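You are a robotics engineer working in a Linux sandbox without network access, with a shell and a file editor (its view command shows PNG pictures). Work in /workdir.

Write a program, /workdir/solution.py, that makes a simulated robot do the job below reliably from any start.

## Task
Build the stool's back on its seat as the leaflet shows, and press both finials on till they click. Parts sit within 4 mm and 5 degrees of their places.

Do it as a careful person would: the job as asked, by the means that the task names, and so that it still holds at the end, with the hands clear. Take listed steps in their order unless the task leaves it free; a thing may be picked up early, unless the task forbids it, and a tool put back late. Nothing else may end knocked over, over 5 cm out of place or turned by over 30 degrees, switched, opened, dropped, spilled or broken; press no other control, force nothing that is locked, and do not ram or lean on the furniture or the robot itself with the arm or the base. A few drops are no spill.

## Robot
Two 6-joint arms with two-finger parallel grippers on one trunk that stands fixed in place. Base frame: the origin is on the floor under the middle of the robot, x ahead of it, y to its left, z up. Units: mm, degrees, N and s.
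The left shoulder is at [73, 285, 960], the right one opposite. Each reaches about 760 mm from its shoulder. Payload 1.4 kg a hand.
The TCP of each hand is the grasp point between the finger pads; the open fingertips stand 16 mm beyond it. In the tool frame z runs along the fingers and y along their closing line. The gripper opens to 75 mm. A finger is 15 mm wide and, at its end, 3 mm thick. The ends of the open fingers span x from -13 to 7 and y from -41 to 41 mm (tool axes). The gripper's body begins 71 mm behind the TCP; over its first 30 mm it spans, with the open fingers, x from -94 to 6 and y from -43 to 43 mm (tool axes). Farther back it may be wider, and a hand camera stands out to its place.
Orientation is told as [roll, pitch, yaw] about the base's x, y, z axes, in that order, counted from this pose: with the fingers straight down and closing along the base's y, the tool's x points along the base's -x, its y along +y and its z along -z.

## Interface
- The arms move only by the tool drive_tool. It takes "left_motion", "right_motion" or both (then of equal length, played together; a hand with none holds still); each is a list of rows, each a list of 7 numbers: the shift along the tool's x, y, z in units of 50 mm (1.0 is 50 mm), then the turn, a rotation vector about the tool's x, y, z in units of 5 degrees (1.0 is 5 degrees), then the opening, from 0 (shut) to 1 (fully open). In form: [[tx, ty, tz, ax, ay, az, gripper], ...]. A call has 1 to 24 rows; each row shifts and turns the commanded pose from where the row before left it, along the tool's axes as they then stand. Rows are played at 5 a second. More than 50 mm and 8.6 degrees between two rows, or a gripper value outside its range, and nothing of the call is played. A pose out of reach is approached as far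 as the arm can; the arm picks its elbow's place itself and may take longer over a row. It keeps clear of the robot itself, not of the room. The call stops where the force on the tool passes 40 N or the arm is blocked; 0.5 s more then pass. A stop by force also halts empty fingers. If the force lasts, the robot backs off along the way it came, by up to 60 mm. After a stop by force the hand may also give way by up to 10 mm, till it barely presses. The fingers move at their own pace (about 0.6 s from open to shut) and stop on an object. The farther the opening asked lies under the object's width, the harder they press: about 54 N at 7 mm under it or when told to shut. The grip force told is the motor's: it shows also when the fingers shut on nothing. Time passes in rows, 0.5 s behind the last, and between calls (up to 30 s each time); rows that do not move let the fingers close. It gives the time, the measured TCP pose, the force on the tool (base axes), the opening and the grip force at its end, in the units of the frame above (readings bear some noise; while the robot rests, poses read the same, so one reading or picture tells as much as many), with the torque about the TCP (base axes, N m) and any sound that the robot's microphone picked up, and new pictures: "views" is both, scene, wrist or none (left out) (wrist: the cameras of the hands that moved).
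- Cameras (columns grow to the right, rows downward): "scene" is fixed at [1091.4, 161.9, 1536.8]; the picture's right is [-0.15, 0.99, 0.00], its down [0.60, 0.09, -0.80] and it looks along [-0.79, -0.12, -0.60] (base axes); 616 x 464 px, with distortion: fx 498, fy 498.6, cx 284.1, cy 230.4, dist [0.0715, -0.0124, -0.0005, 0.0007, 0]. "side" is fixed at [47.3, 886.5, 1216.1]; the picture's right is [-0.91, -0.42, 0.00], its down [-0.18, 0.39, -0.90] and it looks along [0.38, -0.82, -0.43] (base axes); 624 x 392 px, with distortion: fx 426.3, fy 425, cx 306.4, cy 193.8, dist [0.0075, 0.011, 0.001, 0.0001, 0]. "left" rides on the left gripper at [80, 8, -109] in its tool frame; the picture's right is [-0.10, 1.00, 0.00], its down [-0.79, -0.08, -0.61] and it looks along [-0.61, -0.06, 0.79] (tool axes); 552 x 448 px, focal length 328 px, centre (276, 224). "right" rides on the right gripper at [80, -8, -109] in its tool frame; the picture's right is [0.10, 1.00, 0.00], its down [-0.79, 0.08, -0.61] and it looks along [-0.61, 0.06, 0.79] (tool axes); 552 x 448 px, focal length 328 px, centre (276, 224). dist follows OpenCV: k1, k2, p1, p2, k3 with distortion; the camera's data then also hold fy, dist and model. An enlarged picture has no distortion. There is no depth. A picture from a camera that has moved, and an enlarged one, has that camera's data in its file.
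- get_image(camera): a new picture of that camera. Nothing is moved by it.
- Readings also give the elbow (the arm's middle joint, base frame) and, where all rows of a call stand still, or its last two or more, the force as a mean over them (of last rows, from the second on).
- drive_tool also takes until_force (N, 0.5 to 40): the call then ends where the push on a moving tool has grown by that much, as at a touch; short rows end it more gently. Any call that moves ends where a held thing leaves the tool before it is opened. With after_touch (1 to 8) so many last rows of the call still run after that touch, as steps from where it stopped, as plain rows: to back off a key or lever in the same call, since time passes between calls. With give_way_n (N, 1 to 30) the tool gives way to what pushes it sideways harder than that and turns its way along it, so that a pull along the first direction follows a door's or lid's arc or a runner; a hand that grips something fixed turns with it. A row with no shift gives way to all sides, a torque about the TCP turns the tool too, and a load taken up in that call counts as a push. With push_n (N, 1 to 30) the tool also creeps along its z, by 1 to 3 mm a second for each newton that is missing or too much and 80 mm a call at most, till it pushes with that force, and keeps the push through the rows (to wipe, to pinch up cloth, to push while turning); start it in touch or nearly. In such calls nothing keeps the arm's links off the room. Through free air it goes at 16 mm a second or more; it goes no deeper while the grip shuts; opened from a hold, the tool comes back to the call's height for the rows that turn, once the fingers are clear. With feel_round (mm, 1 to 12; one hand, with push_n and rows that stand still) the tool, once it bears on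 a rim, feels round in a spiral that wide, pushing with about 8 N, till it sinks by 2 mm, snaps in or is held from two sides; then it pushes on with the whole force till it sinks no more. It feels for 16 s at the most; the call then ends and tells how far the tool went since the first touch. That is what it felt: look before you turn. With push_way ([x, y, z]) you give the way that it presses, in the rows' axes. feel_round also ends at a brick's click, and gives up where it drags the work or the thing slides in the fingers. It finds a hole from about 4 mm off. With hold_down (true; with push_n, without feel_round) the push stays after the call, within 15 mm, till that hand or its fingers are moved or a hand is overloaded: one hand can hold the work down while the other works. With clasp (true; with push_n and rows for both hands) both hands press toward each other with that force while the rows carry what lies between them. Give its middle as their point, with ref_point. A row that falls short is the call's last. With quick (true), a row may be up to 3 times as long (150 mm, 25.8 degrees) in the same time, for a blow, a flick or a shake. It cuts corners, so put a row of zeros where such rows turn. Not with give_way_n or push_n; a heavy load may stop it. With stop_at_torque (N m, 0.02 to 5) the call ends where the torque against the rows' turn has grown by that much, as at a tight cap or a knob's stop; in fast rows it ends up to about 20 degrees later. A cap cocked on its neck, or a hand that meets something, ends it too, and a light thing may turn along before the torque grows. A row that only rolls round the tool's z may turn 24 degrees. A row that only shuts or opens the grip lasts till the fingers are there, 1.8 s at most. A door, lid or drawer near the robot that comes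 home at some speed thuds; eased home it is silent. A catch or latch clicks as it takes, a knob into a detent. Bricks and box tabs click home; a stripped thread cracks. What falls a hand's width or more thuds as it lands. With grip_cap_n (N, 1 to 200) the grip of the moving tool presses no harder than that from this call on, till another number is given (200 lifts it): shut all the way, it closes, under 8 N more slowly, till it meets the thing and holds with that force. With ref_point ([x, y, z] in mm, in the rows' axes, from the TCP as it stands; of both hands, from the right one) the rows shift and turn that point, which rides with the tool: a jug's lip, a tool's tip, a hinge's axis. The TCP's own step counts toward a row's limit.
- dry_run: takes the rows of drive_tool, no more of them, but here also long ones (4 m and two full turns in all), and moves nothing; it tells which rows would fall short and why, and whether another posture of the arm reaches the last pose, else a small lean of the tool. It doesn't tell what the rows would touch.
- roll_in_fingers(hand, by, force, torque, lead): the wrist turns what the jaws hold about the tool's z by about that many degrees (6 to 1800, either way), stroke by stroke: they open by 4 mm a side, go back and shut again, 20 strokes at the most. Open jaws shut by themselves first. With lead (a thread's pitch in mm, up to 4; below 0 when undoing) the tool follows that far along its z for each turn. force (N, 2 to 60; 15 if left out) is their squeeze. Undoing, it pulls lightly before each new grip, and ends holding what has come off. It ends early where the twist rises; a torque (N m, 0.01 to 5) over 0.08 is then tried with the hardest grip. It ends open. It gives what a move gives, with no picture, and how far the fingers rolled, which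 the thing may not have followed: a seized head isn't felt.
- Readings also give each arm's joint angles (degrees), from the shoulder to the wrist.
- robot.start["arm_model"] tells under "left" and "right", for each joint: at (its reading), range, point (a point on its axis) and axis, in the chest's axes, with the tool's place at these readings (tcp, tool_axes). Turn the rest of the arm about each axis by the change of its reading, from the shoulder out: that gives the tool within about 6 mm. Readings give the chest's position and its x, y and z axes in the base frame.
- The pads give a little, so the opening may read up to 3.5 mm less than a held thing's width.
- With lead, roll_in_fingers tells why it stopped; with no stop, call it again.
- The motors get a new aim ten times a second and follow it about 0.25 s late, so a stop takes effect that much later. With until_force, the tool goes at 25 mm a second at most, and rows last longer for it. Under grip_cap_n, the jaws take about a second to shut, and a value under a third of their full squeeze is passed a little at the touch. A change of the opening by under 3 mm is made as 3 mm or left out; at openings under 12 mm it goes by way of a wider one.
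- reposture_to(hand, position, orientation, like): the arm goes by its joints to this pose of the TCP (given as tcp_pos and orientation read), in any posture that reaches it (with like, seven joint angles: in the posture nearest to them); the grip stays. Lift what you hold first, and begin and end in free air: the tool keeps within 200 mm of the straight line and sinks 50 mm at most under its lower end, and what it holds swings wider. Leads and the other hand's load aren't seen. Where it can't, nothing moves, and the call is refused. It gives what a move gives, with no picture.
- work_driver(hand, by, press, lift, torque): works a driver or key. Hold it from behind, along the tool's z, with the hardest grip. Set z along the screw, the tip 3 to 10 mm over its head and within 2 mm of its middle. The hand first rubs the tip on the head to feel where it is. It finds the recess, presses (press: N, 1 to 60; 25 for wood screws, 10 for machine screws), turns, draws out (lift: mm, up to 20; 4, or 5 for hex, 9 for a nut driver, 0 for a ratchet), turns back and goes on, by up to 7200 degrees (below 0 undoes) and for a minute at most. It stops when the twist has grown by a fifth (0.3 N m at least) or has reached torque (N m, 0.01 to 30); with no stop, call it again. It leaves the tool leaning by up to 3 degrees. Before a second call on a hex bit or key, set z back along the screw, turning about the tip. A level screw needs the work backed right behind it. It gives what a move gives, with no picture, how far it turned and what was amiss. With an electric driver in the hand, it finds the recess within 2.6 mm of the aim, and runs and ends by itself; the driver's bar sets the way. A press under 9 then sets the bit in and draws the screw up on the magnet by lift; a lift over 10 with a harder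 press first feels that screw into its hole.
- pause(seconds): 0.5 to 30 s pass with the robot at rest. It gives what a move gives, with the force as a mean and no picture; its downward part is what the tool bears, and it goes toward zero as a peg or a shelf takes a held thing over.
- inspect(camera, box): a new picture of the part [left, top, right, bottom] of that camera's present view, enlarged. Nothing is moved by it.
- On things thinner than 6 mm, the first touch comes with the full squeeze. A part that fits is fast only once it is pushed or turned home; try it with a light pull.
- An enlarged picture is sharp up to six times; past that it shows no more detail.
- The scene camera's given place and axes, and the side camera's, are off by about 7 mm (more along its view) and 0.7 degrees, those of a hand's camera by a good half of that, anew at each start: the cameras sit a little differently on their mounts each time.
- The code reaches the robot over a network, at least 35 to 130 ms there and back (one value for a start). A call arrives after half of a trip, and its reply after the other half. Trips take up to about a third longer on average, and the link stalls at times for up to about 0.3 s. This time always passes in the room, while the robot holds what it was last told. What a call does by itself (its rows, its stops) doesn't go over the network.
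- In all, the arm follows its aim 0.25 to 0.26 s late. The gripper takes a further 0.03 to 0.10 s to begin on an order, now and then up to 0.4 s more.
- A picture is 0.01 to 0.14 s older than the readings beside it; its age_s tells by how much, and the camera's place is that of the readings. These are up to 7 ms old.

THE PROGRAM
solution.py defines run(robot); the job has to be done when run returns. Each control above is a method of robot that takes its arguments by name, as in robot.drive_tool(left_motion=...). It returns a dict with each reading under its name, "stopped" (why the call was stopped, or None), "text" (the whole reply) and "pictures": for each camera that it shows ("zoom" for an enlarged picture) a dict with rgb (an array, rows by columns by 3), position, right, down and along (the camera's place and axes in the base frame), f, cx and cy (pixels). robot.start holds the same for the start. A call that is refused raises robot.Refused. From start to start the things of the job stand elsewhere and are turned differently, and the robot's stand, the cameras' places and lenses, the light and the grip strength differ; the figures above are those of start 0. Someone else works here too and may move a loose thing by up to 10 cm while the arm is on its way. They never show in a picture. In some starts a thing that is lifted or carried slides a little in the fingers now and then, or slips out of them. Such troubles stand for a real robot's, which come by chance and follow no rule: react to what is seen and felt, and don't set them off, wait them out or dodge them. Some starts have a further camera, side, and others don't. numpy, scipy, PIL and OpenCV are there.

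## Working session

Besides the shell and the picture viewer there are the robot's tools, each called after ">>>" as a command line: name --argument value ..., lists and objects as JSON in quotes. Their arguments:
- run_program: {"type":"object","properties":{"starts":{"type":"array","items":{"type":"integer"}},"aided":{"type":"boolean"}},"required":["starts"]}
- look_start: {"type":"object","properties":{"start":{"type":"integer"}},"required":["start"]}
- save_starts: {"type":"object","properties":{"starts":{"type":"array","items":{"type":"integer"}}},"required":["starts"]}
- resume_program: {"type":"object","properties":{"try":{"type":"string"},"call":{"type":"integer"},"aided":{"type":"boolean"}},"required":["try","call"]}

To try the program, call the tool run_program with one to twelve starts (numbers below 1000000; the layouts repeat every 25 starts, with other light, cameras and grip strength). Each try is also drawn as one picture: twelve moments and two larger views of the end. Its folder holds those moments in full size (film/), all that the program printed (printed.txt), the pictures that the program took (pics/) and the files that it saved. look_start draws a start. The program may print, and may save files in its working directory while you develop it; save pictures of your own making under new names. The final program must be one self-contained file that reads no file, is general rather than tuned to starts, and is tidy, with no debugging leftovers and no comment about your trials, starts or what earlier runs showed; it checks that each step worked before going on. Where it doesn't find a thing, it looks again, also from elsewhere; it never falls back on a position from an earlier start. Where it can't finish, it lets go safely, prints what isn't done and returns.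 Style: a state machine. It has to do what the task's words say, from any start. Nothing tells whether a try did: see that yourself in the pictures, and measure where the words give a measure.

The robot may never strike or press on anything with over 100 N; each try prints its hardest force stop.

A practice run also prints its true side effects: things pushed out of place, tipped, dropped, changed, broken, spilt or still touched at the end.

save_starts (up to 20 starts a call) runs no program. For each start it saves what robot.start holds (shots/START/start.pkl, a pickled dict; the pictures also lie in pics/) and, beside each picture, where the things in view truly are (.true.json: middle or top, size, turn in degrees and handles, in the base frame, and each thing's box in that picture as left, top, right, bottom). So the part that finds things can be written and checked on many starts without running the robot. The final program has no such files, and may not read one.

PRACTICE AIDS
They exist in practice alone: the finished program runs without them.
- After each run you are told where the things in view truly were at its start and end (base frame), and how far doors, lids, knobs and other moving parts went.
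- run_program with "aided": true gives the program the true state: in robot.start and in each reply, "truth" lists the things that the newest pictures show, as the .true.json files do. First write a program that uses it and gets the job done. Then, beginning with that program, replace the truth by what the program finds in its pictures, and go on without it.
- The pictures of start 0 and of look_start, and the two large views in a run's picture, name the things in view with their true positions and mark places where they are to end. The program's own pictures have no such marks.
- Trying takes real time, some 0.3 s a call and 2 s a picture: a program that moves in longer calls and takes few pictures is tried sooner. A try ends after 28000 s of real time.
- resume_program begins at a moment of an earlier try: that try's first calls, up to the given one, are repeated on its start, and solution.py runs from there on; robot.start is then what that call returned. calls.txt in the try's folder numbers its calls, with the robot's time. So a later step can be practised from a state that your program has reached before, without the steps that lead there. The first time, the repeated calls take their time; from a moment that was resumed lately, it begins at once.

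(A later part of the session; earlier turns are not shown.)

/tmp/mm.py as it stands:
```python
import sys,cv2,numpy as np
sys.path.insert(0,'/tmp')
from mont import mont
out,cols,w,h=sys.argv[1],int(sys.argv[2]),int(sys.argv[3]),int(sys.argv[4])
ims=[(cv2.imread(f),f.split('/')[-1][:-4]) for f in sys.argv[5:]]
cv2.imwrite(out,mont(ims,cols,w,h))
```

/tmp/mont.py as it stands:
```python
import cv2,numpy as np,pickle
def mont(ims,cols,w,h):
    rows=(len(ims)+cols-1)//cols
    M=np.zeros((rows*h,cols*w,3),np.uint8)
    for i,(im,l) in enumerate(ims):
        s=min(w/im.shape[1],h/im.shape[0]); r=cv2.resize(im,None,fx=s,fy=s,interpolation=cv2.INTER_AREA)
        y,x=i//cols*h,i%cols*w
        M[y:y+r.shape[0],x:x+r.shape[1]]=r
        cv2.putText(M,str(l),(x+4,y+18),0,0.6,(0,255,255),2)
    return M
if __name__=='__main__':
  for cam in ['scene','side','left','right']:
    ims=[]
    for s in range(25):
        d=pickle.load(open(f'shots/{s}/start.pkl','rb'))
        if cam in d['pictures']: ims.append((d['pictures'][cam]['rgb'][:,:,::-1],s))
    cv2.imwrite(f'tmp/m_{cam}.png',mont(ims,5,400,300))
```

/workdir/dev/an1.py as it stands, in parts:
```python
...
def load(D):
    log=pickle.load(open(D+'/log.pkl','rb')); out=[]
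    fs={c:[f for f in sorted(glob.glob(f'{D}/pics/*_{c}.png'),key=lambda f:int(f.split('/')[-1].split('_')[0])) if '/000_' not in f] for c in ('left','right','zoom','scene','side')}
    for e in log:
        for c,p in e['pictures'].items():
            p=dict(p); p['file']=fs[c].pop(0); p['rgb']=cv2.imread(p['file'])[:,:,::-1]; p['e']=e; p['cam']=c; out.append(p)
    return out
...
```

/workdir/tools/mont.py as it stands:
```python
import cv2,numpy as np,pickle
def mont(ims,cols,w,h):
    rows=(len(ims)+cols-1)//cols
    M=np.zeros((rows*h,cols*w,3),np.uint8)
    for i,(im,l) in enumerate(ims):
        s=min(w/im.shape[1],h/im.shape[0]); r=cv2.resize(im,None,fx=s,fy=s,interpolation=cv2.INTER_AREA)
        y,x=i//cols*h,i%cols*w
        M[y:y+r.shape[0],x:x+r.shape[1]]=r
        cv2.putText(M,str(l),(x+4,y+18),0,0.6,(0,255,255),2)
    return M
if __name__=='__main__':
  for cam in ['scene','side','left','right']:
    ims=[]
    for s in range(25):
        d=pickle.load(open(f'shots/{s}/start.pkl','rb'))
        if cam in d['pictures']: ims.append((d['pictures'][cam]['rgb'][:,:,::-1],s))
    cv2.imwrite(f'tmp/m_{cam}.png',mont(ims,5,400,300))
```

View /workdir/tmp/a.png

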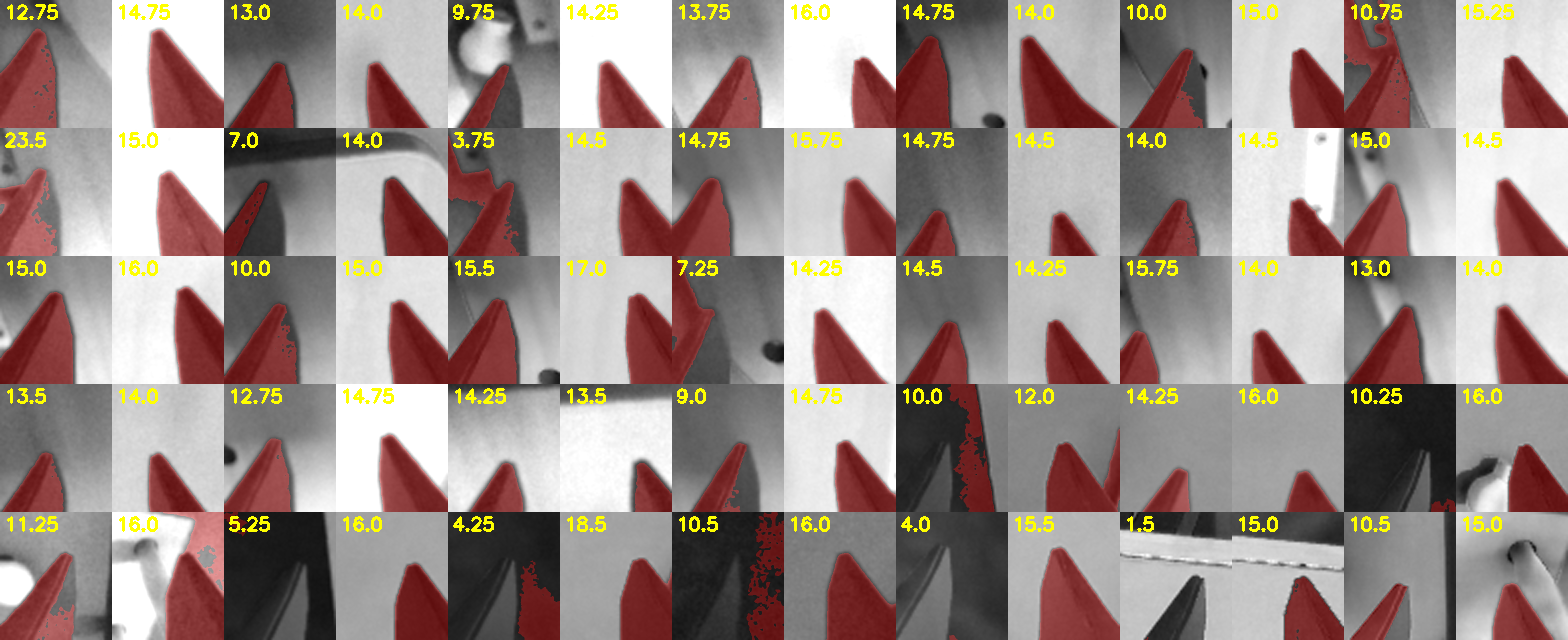

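```bash
cd /workdir; python3 - <<'E'
import sys,pickle,cv2
sys.path.insert(0,'tools')
from mont import mont
ims=[]
for s in range(25):
    d=pickle.load(open(f'shots/{s}/start.pkl','rb'))
    ims.append((d['pictures']['right']['rgb'][:330,:,::-1],s))
for s in range(5):
    d=pickle.load(open(f'shots/{s*5+2}/start.pkl','rb'))
    ims.append((d['pictures']['left']['rgb'][:330,:,::-1],s*5+2))
cv2.imwrite('tmp/a.png',mont(ims,5,384,230))
E
```

```text
(no output)
```

View /workdir/tmp/a.png

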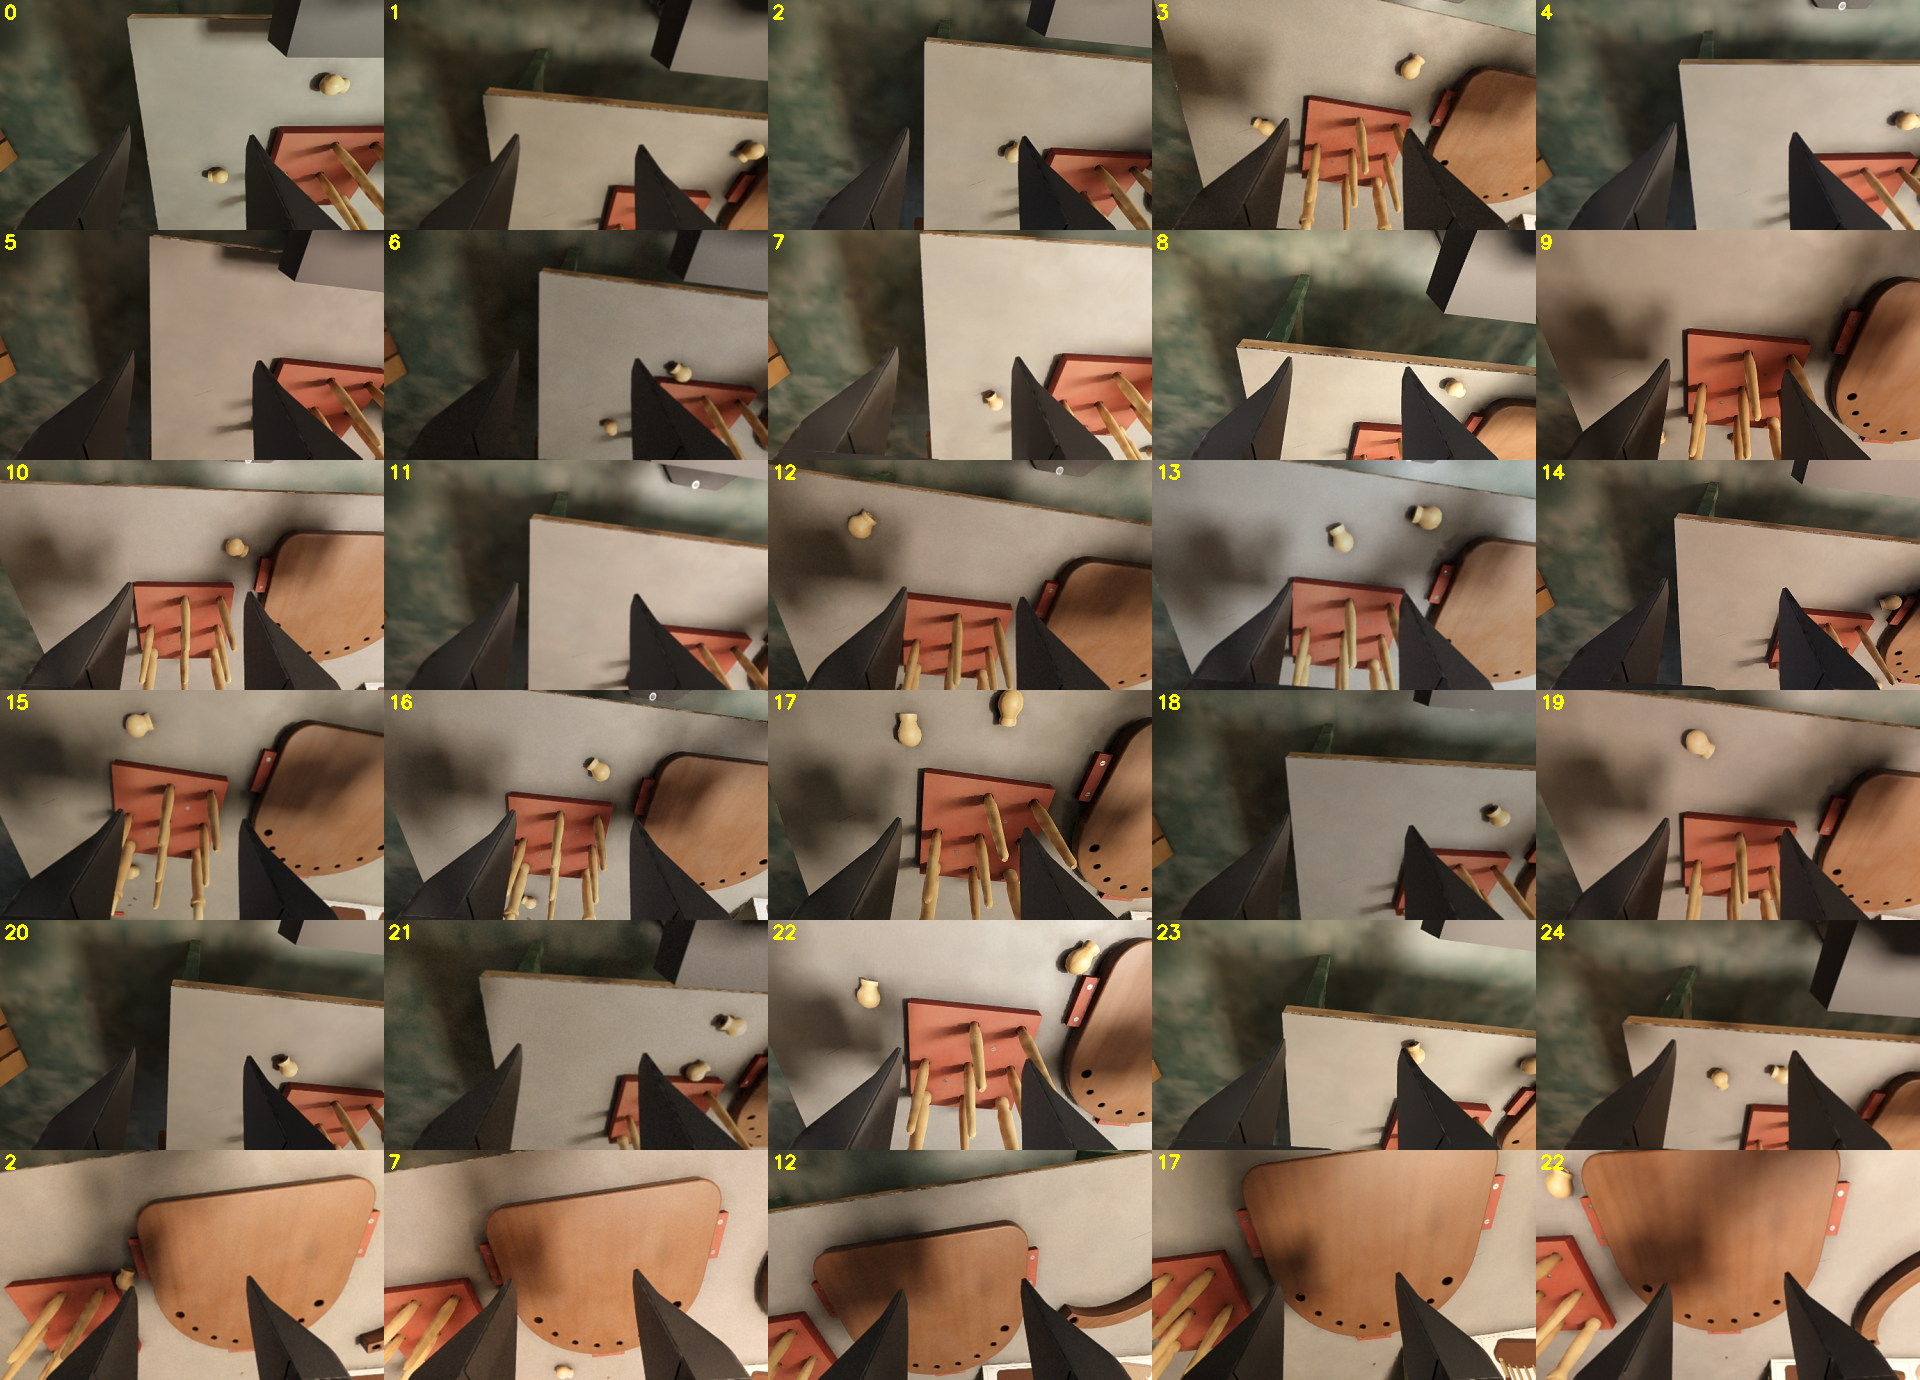

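```bash
cd /workdir; ls; ls dev runs tools; cat dev/lib0.py
```

```text
dev
pics
runs
shots
solution.py
start0
tmp
tools
dev:
an1.py
an2.py
an3.py
an4.py
e1.py
e2.py
e3.py
e4.py
e5.py
kin.py
kin0.py
lib0.py

runs:
002_start1
004_start0
005_start1
006_start1
006_start11
007_start1
008_start1
009_start1

tools:
mm.py
mont.py
import numpy as np, pickle, cv2
from scipy.spatial.transform import Rotation as Ro
np.set_printoptions(precision=2,suppress=True,linewidth=200)
def rot(v): return Ro.from_rotvec(v).as_matrix()
def rvec(R): return Ro.from_matrix(R).as_rotvec()
R0=np.diag([-1.,1,-1])
def pose(yaw,tilt,roll=0): return Ro.from_euler('xyz',[roll,-tilt,yaw],degrees=True).as_matrix()@R0
def fromrpy(o): return Ro.from_euler('xyz',o,degrees=True).as_matrix()@R0
LO=np.array([-148,-88,2,-88,2,-118.]);HI=np.array([173,118,175,88,178,118.])
def ik(hand,p,R):
    s=1 if hand=='right' else -1
    W=p-166.3*R[:,2]-44*R[:,0]-np.array([60,-300*s,960])
    a=np.arctan2(W[1],W[0]); e=np.array([np.cos(a),np.sin(a),0]); n=np.array([-e[1],e[0],0])
    z=R[:,2]; side=np.arcsin(np.clip(z@n,-1,1)); pit=np.arctan2(z@e,z[2])
    pit%=2*np.pi
    r=W@e-20-74*np.sin(pit); h=W[2]-74*np.cos(pit)
    L1=264;L2=np.hypot(245,60);d=np.hypot(r,h)
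    c=(d*d-L1*L1-L2*L2)/(2*L1*L2)
    if abs(c)>1: return None
    b=np.arccos(c); q2=np.arctan2(r,h)-np.arctan2(L2*np.sin(b),L1+L2*np.cos(b)); q3=b+np.arctan2(60,245)
    x0=np.cos(pit)*e-np.sin(pit)*np.array([0,0,1]); y0=np.cross(z,x0)
    roll=np.arctan2(R[:,0]@y0,R[:,0]@x0)
    return np.degrees([a*s,q2,q3,pit-q2-q3,np.pi/2-side*s,roll*s])
def margin(q):
    if q is None: return -99
    m=np.minimum(q-LO,HI-q); m[2]=min(q[2]-13.8-10,175-q[2]); return m.min()
class Bot:
    def __init__(s,robot):
        s.r=robot; s.last=robot.start; s.log=[]; s.n=0
        s.cmd={h:s.meas(h) for h in('left','right')}; s.grip={h:s.last[h+'_width']/75 for h in('left','right')}
    def meas(s,h): return np.array(s.last[h+'_tcp_pos']),fromrpy(s.last[h+'_orientation'])
    def call(s,name,tag='',**kw):
        r=getattr(s.r,name)(**kw); s.n+=1
        if 'left_tcp_pos' in r: s.last=r
        e={k:v for k,v in r.items() if k!='pictures'}
        e['pictures']={c:{k:v for k,v in p.items() if k!='rgb'} for c,p in r['pictures'].items()}
        e.update(n=s.n,name=name,kw=kw,tag=tag,cmd=dict(s.cmd),state={k:v for k,v in s.last.items() if k.startswith(('left_','right_'))}); s.log.append(e)
        return r
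    def save(s): pickle.dump(s.log,open('log.pkl','wb'))
    def go(s,h,p,R,grip=None,step=30,turn=6,hold=0,tag='',**kw):
        p0,Ra=s.cmd[h]; p=np.array(p,float)
        if grip is not None: s.grip[h]=grip
        w=rvec(Ra.T@R); n=int(max(1,np.ceil(np.linalg.norm(p-p0)/step),np.ceil(np.degrees(np.linalg.norm(w))/turn)))
        rows=[list(( (Ra@rot(w*i/n)).T@(p-p0)/n/50))+list(np.degrees(w)/n/5)+[s.grip[h]] for i in range(n)]+[[0]*6+[s.grip[h]]]*hold
        rows=[[float(x) for x in r] for r in rows]
        s.cmd[h]=(p,R)
        for i in range(0,len(rows),24):
            r=s.call('drive_tool',tag=tag,**{h+'_motion':rows[i:i+24]},**kw)
            if r['stopped']: print('STOP',r['stopped']);break
        return r
    def err(s,h):
        p,R=s.meas(h); return p-s.cmd[h][0],np.degrees(rvec(R@s.cmd[h][1].T))
def campose(h,p,R):
    s=1 if h=='left' else -1
    A=np.array([[-0.0985*s,0.9951,0.0],[-0.786,-0.0778*s,-0.6133],[-0.6103,-0.0604*s,0.7898]]).T
    return p+R@np.array([80,8*s,-109.]),R@A
def things(r,name): return [t for t in r['truth'] if t['name']==name]
def chain(hand,q):
    s=1 if hand=='right' else -1
    q=np.radians(q); a=q[0]*s; e=np.array([np.cos(a),np.sin(a),0]); n=np.array([-e[1],e[0],0]); up=np.array([0,0,1.])
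    d=lambda t: np.sin(t)*e+np.cos(t)*up
    B=np.array([60,-300*s,960.]); S=B+20*e; E=S+264*d(q[1]); t=q[1]+q[2]
    W=E+245*d(t)+60*d(t-np.pi/2); t+=q[3]; K=W+74*d(t); x0=d(t+np.pi/2)
    side=-(q[4]-np.pi/2)*s; z=np.cos(side)*d(t)+np.sin(side)*n; y0=np.cross(z,x0); ro=q[5]*s
    x=np.cos(ro)*x0+np.sin(ro)*y0; R=np.array([x,np.cross(z,x),z]).T
    return K+166.3*z+44*x,R,np.array([B,S,E,W,K,K]),np.array([up*s,n,n,n,x0*s,z*s])
def lookat(h,C,target,roll=0):
    d=np.array(target,float)-C; d/=np.linalg.norm(d); r=np.cross([0,0,1],d); r/=np.linalg.norm(r)
    A=np.array([r,np.cross(d,r),d]).T@rot([0,0,np.radians(roll)]); c,a=campose(h,np.zeros(3),np.eye(3))
    R=Ro.from_matrix(A@a.T).as_matrix(); return np.array(C)-R@c,R
def jrows(b,h,qs,**kw):
    rows=[];p0,Ra=b.cmd[h]
    for q in qs:
        p,Rb=chain(h,q)[:2]; rows.append([float(x) for x in np.r_[Ra.T@(p-p0)/50,np.degrees(rvec(Ra.T@Rb))/5,b.grip[h]]]); p0,Ra=p,Rb
    b.cmd[h]=(p0,Ra)
    return b.call('drive_tool',**{h+'_motion':rows},**kw)
```

```bash
cd /workdir; cat dev/an1.py; cat dev/an3.py; cat dev/an4.py; cat dev/e5.py; cat tools/mm.py
```

```text
import sys,glob,json,pickle,cv2,numpy as np
sys.path.insert(0,'dev')
from lib0 import *
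from scipy.optimize import least_squares
from scipy import ndimage as ni
def load(D):
    log=pickle.load(open(D+'/log.pkl','rb')); out=[]
    fs={c:[f for f in sorted(glob.glob(f'{D}/pics/*_{c}.png'),key=lambda f:int(f.split('/')[-1].split('_')[0])) if '/000_' not in f] for c in ('left','right','zoom','scene','side')}
    for e in log:
        for c,p in e['pictures'].items():
            p=dict(p); p['file']=fs[c].pop(0); p['rgb']=cv2.imread(p['file'])[:,:,::-1]; p['e']=e; p['cam']=c; out.append(p)
    return out
def CA(p): return np.array(p['position']),np.array([p['right'],p['down'],p['along']]).T
def proj(C,A,p,X):
    Y=(X-C)@A; return Y[...,:2]/Y[...,2:]*p['f']+[p['cx'],p['cy']]
def blobs(rgb):
    r=rgb[:,:,0].astype(np.float32); g=cv2.GaussianBlur(r,(0,0),0.6)
    bg=cv2.medianBlur(cv2.morphologyEx(rgb[:,:,0],cv2.MORPH_CLOSE,cv2.getStructuringElement(cv2.MORPH_ELLIPSE,(27,27))),5).astype(np.float32)
    q=g/(bg+1); lab,n=ni.label(q<0.62); out=[]
    for i,sl in enumerate(ni.find_objects(lab)):
        m=lab==i+1
        if not 6<m.sum()<700: continue
        ring=ni.binary_dilation(m,iterations=4)&~ni.binary_dilation(m,iterations=2)
        c=np.median(rgb[ring].astype(float),0)
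        if not(c[0]>1.25*c[1] and c[1]>1.1*c[2]): continue
        w=np.clip((0.8-q)/0.4,0,1)*ni.binary_dilation(m,iterations=1); y,x=np.indices(m.shape)
        out.append([(w*x).sum()/w.sum(),(w*y).sum()/w.sum(),w.sum()])
    return np.array(out)
def pattern(r,a1,a2,a3,a4,z=0):
    a=np.radians([-a4,-a3,-a2,-a1,a1,a2,a3,a4]); return np.c_[r*np.cos(a),r*np.sin(a),np.zeros(8)+z]
if __name__=='__main__':
    D=sys.argv[1]; P=[p for p in load(D) if p['cam']!='zoom']
    c=np.array([458-7.5,0,767.3]); H=pattern(135,9.3,27.9,46.4,65)+c; V=[]
    for p in P:
        B=blobs(p['rgb']); C,A=CA(p); u=proj(C,A,p,H)
        if len(B)<8: continue
        best=max(((np.exp(-np.linalg.norm((u+b[:2]-u[j])[:,None]-B[None,:,:2],axis=2).min(1)**2/200).sum(),tuple(b[:2]-u[j])) for b in B for j in range(8)))
        d=np.linalg.norm((u+best[1])[:,None]-B[None,:,:2],axis=2); j=d.argmin(1)
        if len(set(j))<8 or d.min(1).max()>25: continue
        V.append((p,B[j,:2]))
    print(len(V),len(P))
    def res(x):
        H=pattern(135,*x[:4])+c; H[[0,7],:2]=c[:2]+(H[[0,7],:2]-c[:2])*x[4]; o=[]
        for i,(p,u) in enumerate(V):
            C,A=CA(p); y=x[7+6*i:13+6*i]; o.append((proj(C+y[:3],rot(np.radians(y[3:]))@A,p,H)-u-x[5:7]*0).ravel())
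        return np.concatenate(o)
    x=np.r_[9.3,27.9,46.4,65,1,0,0,np.zeros(6*len(V))]
    s=least_squares(res,x,loss='soft_l1',f_scale=0.3); print(s.x[:7],np.std(s.fun))
    for i,(p,u) in enumerate(V):
        y=s.x[7+6*i:13+6*i]; print(p['cam'],p['e']['n'],y,np.array(p['e'][p['cam']+'_joint angles'])[[0,1,3,4,5,6]],'%.2f'%np.std(s.fun[16*i:16*i+16]))
    pickle.dump([({k:v for k,v in p.items() if k!='rgb'},u) for p,u in V],open(D+'/V.pkl','wb'))
import sys
sys.path.insert(0,'dev')
from an1 import *
D=sys.argv[1]; V=pickle.load(open(D+'/V.pkl','rb')); log=pickle.load(open(D+'/log.pkl','rb'))
def Q(e,h): return np.array(e[h+'_joint angles'])[[0,1,3,4,5,6]]
def grav(h,q):
    t,R,P,A=chain(h,q); ms=[(2,1.4,(P[1]+P[2])/2),(3,1.0,(P[2]+P[3])/2),(4,0.5,P[4]),(6,0.9,P[4]+R@[10,0,65])]
    return np.array([sum(A[j]@np.cross(c-P[j],[0,0,-9.81*m])/1000 for k,m,c in ms if j<k) for j in range(6)])
groups=dict(off=[3]*6,cam=[3,3,3,.4,.4,.4],base=[20,20,20],brot=[1,1,.01],k=[.01,.3,.5,1,1,1],b=[.5]*6,dir=[.3]*6,gain=[1]*6,link=[2]*4,f=[1],tilt=[.3]*18,lag=[.5]*6)
def fit(use,gs):
    sg=np.concatenate([groups[g] for g in gs])
    def unp(x):
        d={g:np.zeros(len(v)) for g,v in groups.items()};i=0
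        for g in gs: d[g]=x[i:i+len(groups[g])]; i+=len(groups[g])
        return d
    def res(x,det=False):
        H=pattern(132,9.786,29.357,48.93,68.5)+[458-7.5,0,767.3]; o=[]; y=unp(x)
        for p,u in use:
            t,R,P,Ax=p['ch']; C,A=CA(p); g=p['g']
            dq=y['off']+y['k']*g+y['b']*np.tanh(g/0.05)+y['dir']*p['dir']+y['gain']*(p['q']-[40,20,90,40,100,20])/100+y['lag']*p['lag']
            C=C+R@y['cam'][:3]; A=rot(R@np.radians(y['cam'][3:]))@A
            rs=rot(Ax*np.radians(dq)[:,None])
            for j in range(5,-1,-1):
                if 1<=j<=3: d=P[j+1]-P[j]; C=C+d/np.linalg.norm(d)*y['link'][j]
                r=rs[j]
                if 'tilt' in gs and j>0:
                    d=(P[j]-P[j-1]) if j<5 else Ax[4]; d=d/np.linalg.norm(d); r=rot(np.radians(d*y['tilt'][3*j]+np.cross(d,Ax[j])*y['tilt'][3*j+1]))@r
                C=P[j]+r@(C-P[j]); A=r@A
            r=rot(np.radians(y['brot'])); C=P[0]+r@(C-P[0])+y['base']; A=r@A
            o.append((proj(C,A,dict(p,f=p['f']*(1+y['f'][0]/100)),H)-u).ravel())
        if det: return np.array(o)
        return np.r_[np.concatenate(o),x/sg*0.3]
    s=least_squares(res,np.zeros(len(sg)),loss='soft_l1',f_scale=0.5); o=res(s.x,True)
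    print('rms %.2f med %.2f'%(np.std(o),np.median(o.std(1))),*[f'{g}{v}' for g,v in unp(s.x).items() if g in gs])
    return o
for p,u in V:
    h=p['cam'];e=p['e'];p['q']=q=Q(e,h); p['ch']=chain(h,q); p['g']=grav(h,q); p['dir']=np.clip((q-Q(log[e['n']-2]['state'],h))/1,-1,1)
    p['lag']=ik(h,*e['cmd'][h])-ik(h,np.array(e[h+'_tcp_pos']),fromrpy(e[h+'_orientation']))
V=[v for v in V if v[0]['e']['n'] not in(28,52,48)]
for h in['right','left']:
    print(h)
    U=[v for v in V if v[0]['cam']==h]; b=['off','cam','base']
    for ex in [[],['dir'],['lag'],['dir','k'],['dir','gain'],['dir','brot'],['dir','link'],['dir','f'],['dir','tilt']]: o=fit(U,b+ex)
    for p,u in U[:8]: print(p['lag'],p['dir'])
import sys
sys.path.insert(0,'dev')
from an1 import *
ims=[]
def tip(red,u):
    x0,y0=int(u[0])-28,int(u[1])-34
    g=cv2.resize(red[y0:y0+64,x0:x0+56].astype(np.float32),None,fx=4,fy=4,interpolation=cv2.INTER_CUBIC)
    t=(np.median(g[:40])+np.percentile(g[150:],12))/2
    lab,n=ni.label(g<t); k=np.bincount(lab[-1],minlength=n+1)[1:].argmax()+1; m=lab==k
    top=np.nonzero(m.any(1))[0][0]; cols=np.nonzero(m[top+4:top+16])[1]
    w=m[min(top+40,255)].sum()/4
    ims.append((np.dstack([g*2,g*2,g*2+80*m]).clip(0,255).astype(np.uint8),w))
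    return np.array([x0+(cols.mean()+.5)/4-.5,y0+top/4-.5]),w
out=[];bad=[]
for h in ['left','right']:
  for s in range(25):
    d=pickle.load(open(f'shots/{s}/start.pkl','rb')); p=d['pictures'][h]
    C,A=campose(h,np.zeros(3),np.eye(3)); R=fromrpy(d[h+'_orientation']); A=R.T@CA(p)[1]; Cg=R.T@(p['position']-d[h+'_tcp_pos'])
    us=[tip(p['rgb'][:,:,0]-0.7*p['rgb'][:,:,2],proj(C,A,p,np.array([2,y,16.]))) for y in(-39,39)]
    if not all(12.5<w<18.5 for u,w in us): bad.append((h,s,[w for u,w in us])); continue
    rays=[A@np.r_[(u-[p['cx'],p['cy']])/p['f'],1] for u,w in us]
    M=np.c_[rays[1],-rays[0]]; t=np.linalg.lstsq(M,[0,78,0],rcond=None)[0]; mid=(rays[1]*t[0]+rays[0]*t[1])/2
    if abs(M@t-[0,78,0]).max()>2: continue
    print(h,s,C+mid,Cg-C,M@t-[0,78,0]); out.append(np.r_[C+mid,Cg-C,M@t-[0,78,0]])
out=np.array(out); print(out.mean(0),out.std(0)); print(np.corrcoef(out.T)[:3,3:6])

sys.path.insert(0,'tools')
from mont import mont
cv2.imwrite('tmp/a.png',mont(ims[:70],14,112,128))def run(robot):
    b=Bot(robot); h='right'; rng=np.random.default_rng(0)
    Qm=lambda: ik(h,*b.meas(h))
    b.go('left',[300,330,1000],pose(0,20))
    b.go(h,[260,-400,1020],pose(0,25)); b.go(h,[330,-100,1020],pose(30,25))
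    P=np.array([590,90,900.]);R=pose(36,60); b.go(h,P,R,hold=3); tip=R.T@[0,0,-90]; T=pose(36,0)@R0
    def te(q): 
        p,Rm=b.meas(h); p2,R2=chain(h,q)[:2]; return T.T@(p+Rm@tip-p2-R2@tip)
    W=np.array([.35,1.7,1.0,1.0,.4,.45]); bias=np.zeros(6)
    print('dither')
    for k in range(8):
        q=ik(h,P+rng.uniform(-6,6,3),R)
        for it in range(2):
            am=np.linspace(1.25,0.55,7) if k%2 else np.linspace(1.0,0.5,7)
            qs=[]
            for i,a in enumerate(am): 
                qs+=[q+bias+a*W*(-1)**i*np.array([1,1,-1,1,1,1])]*2+[q+bias]
            jrows(b,h,qs); e=Qm()-q; print(k,e,te(q)); bias-=0.5*e
    print('bias',bias)
    print('ff')
    for k in range(8):
        q=ik(h,P+rng.uniform(-6,6,3),R)
        for it in range(3):
            e=q-Qm(); s=np.sign(e)*(abs(e)>0.12); c0=ik(h,*b.cmd[h]); c=q+bias+s*W*0.85
            jrows(b,h,[(c0+c)/2,c,c,c,q+bias]); e=Qm()-q; print(k,s,e,te(q))
    print('ramp')
    for k in range(6):
        Pk=P+rng.uniform(-6,6,3); q=ik(h,Pk,R); up=ik(h,Pk+[0,0,25],R)-q
        if k==0: print('up',up); up0=up; lag=bias-np.sign(up+[.01,0,0,0,0,0])*W*.8
        up=np.sign(up+[.01,0,0,0,0,0])*np.maximum(abs(up),0.7)
        for it in range(2):
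            hi=q+bias+up+np.sign(up)*W; c0=ik(h,*b.cmd[h])
            jrows(b,h,[(c0+hi)/2,hi,hi,hi]+[q+lag+up*a for a in np.linspace(1,0,7)]+[q+lag]*2); e=Qm()-q; print(k,e,te(q)); lag-=0.6*e
    for P,R in [([540,20,800],pose(33,45)),([420,-20,805],pose(35,5))]:
        b.go(h,np.array(P)+[0,0,40],R,grip=0);b.go(h,P,R,hold=2)
        for k in range(10):
            r=b.go(h,np.array(P)-[0,0,10*(k+1)],R,hold=2); print('z',b.cmd[h][0][2],b.last[h+'_tcp_pos'],b.err(h)[1],b.last[h+'_mean force'],Qm()-ik(h,*b.cmd[h]))
            if b.last[h+'_mean force'][2]>25: break
        b.go(h,np.array(P)+[0,0,40],R)
    P=np.array([560,50,850.]);R=pose(35,70); b.go(h,P+[0,0,30],R); b.go(h,P,R,hold=2)
    for k in range(8):
        r=b.go(h,P-[0,0,8*(k+1)],R,hold=2); print('camz',campose(h,*b.meas(h))[0],b.last[h+'_tcp_pos'],b.err(h)[1],b.last[h+'_mean force'])
        if b.last[h+'_mean force'][2]>12: break
    b.call('inspect',camera='side',box=[280,170,400,250])
    b.go(h,P+[0,0,40],R)
    b.save()
import sys,cv2,numpy as np
sys.path.insert(0,'/workdir/tools')
from mont import mont
out,cols,w,h=sys.argv[1],int(sys.argv[2]),int(sys.argv[3]),int(sys.argv[4])
ims=[(cv2.imread(f),f.split('/')[-1][:-4]) for f in sys.argv[5:]]
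cv2.imwrite(out,mont(ims,cols,w,h))
```

View /workdir/start0/pics/000_scene.png

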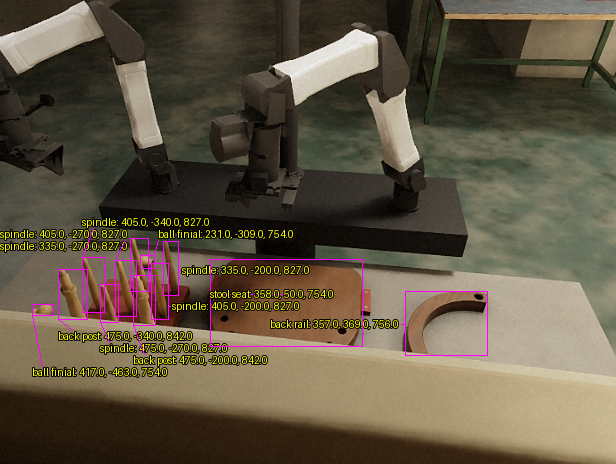

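View /workdir/start0/pics/000_side.png

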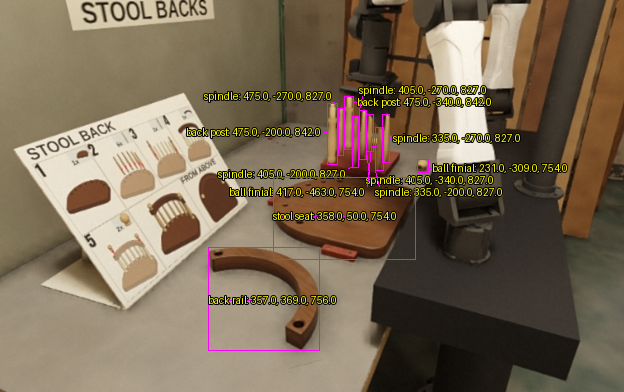

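```bash
cd /workdir; ls runs/004_start0/pics runs/007_start1/pics | grep png | tr '\n' ' '; python tools/mm.py tmp/a.png 3 552 448 runs/004_start0/pics/*zoom.png; cat shots/1/pics/000_side.true.json | head -c 2500
```

```text
000_left.png 000_right.png 000_scene.png 000_side.png 001_zoom.png 002_zoom.png 003_zoom.png 004_zoom.png 005_zoom.png 006_zoom.png 007_zoom.png 008_zoom.png 009_zoom.png 010_zoom.png 000_left.png 000_right.png 000_scene.png 000_side.png 008_left.png 009_zoom.png 010_zoom.png 012_zoom.png 013_right.png 014_zoom.png 017_left.png 019_left.png 020_zoom.png 024_left.png 031_right.png 033_right.png {"time_s": 0.0, "things": [{"name": "back post", "centre": [575.0, -390.0, 842.0], "size": [26.0, 26.0, 194.0], "yaw": -90.0, "tilt": 0, "foot_top_z": [745.0, 939.0], "box": [339, 138, 346, 181]}, {"name": "spindle", "centre": [505.0, -250.0, 827.0], "size": [17.0, 17.0, 164.0], "yaw": -90.0, "tilt": 0, "foot_top_z": [745.0, 909.0], "box": [345, 157, 350, 195]}, {"name": "spindle", "centre": [435.0, -320.0, 827.0], "size": [17.0, 17.0, 164.0], "yaw": -90.0, "tilt": 0, "foot_top_z": [745.0, 909.0], "box": [369, 162, 373, 191]}, {"name": "spindle", "centre": [505.0, -320.0, 827.0], "size": [17.0, 17.0, 164.0], "yaw": -90.0, "tilt": 0, "foot_top_z": [745.0, 909.0], "box": [351, 152, 356, 189]}, {"name": "spindle", "centre": [505.0, -390.0, 827.0], "size": [17.0, 17.0, 164.0], "yaw": -90.0, "tilt": 0, "foot_top_z": [745.0, 909.0], "box": [356, 147, 361, 182]}, {"name": "spindle", "centre": [575.0, -320.0, 827.0], "size": [17.0, 17.0, 164.0], "yaw": -90.0, "tilt": 0, "foot_top_z": [745.0, 909.0], "box": [334, 150, 338, 186]}, {"name": "spindle", "centre": [435.0, -250.0, 827.0], "size": [17.0, 17.0, 164.0], "yaw": -90.0, "tilt": 0, "foot_top_z": [745.0, 909.0], "box":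 [363, 160, 368, 197]}, {"name": "back post", "centre": [575.0, -250.0, 842.0], "size": [26.0, 26.0, 194.0], "yaw": -90.0, "tilt": 0, "foot_top_z": [745.0, 939.0], "box": [327, 147, 334, 192]}, {"name": "back rail", "centre": [453.0, 358.0, 756.0], "size": [284.0, 117.0, 32.0], "yaw": 3.0, "tilt": 0, "foot_top_z": [740.0, 772.0], "box": [255, 254, 350, 293]}, {"name": "ball finial", "centre": [535.0, -198.0, 754.0], "size": [30.0, 30.0, 37.0], "yaw": 47.0, "tilt": 79, "foot_top_z": [736.0, 773.0], "box": [329, 195, 340, 203]}, {"name": "ball finial", "centre": [303.0, -199.0, 754.0], "size": [30.0, 30.0, 37.0], "yaw": -33.0, "tilt": 79, "foot_top_z": [736.0, 773.0], "box": [391, 205, 402, 213]}, {"name": "stool seat", "centre": [458.0, 0.0, 754.0], "size": [320.0, 305.0, 28.0], "yaw": -90.0, "tilt": 0, "foot_top_z": [740.0, 768.0], "box": [292, 203, 392, 256]}]}
```

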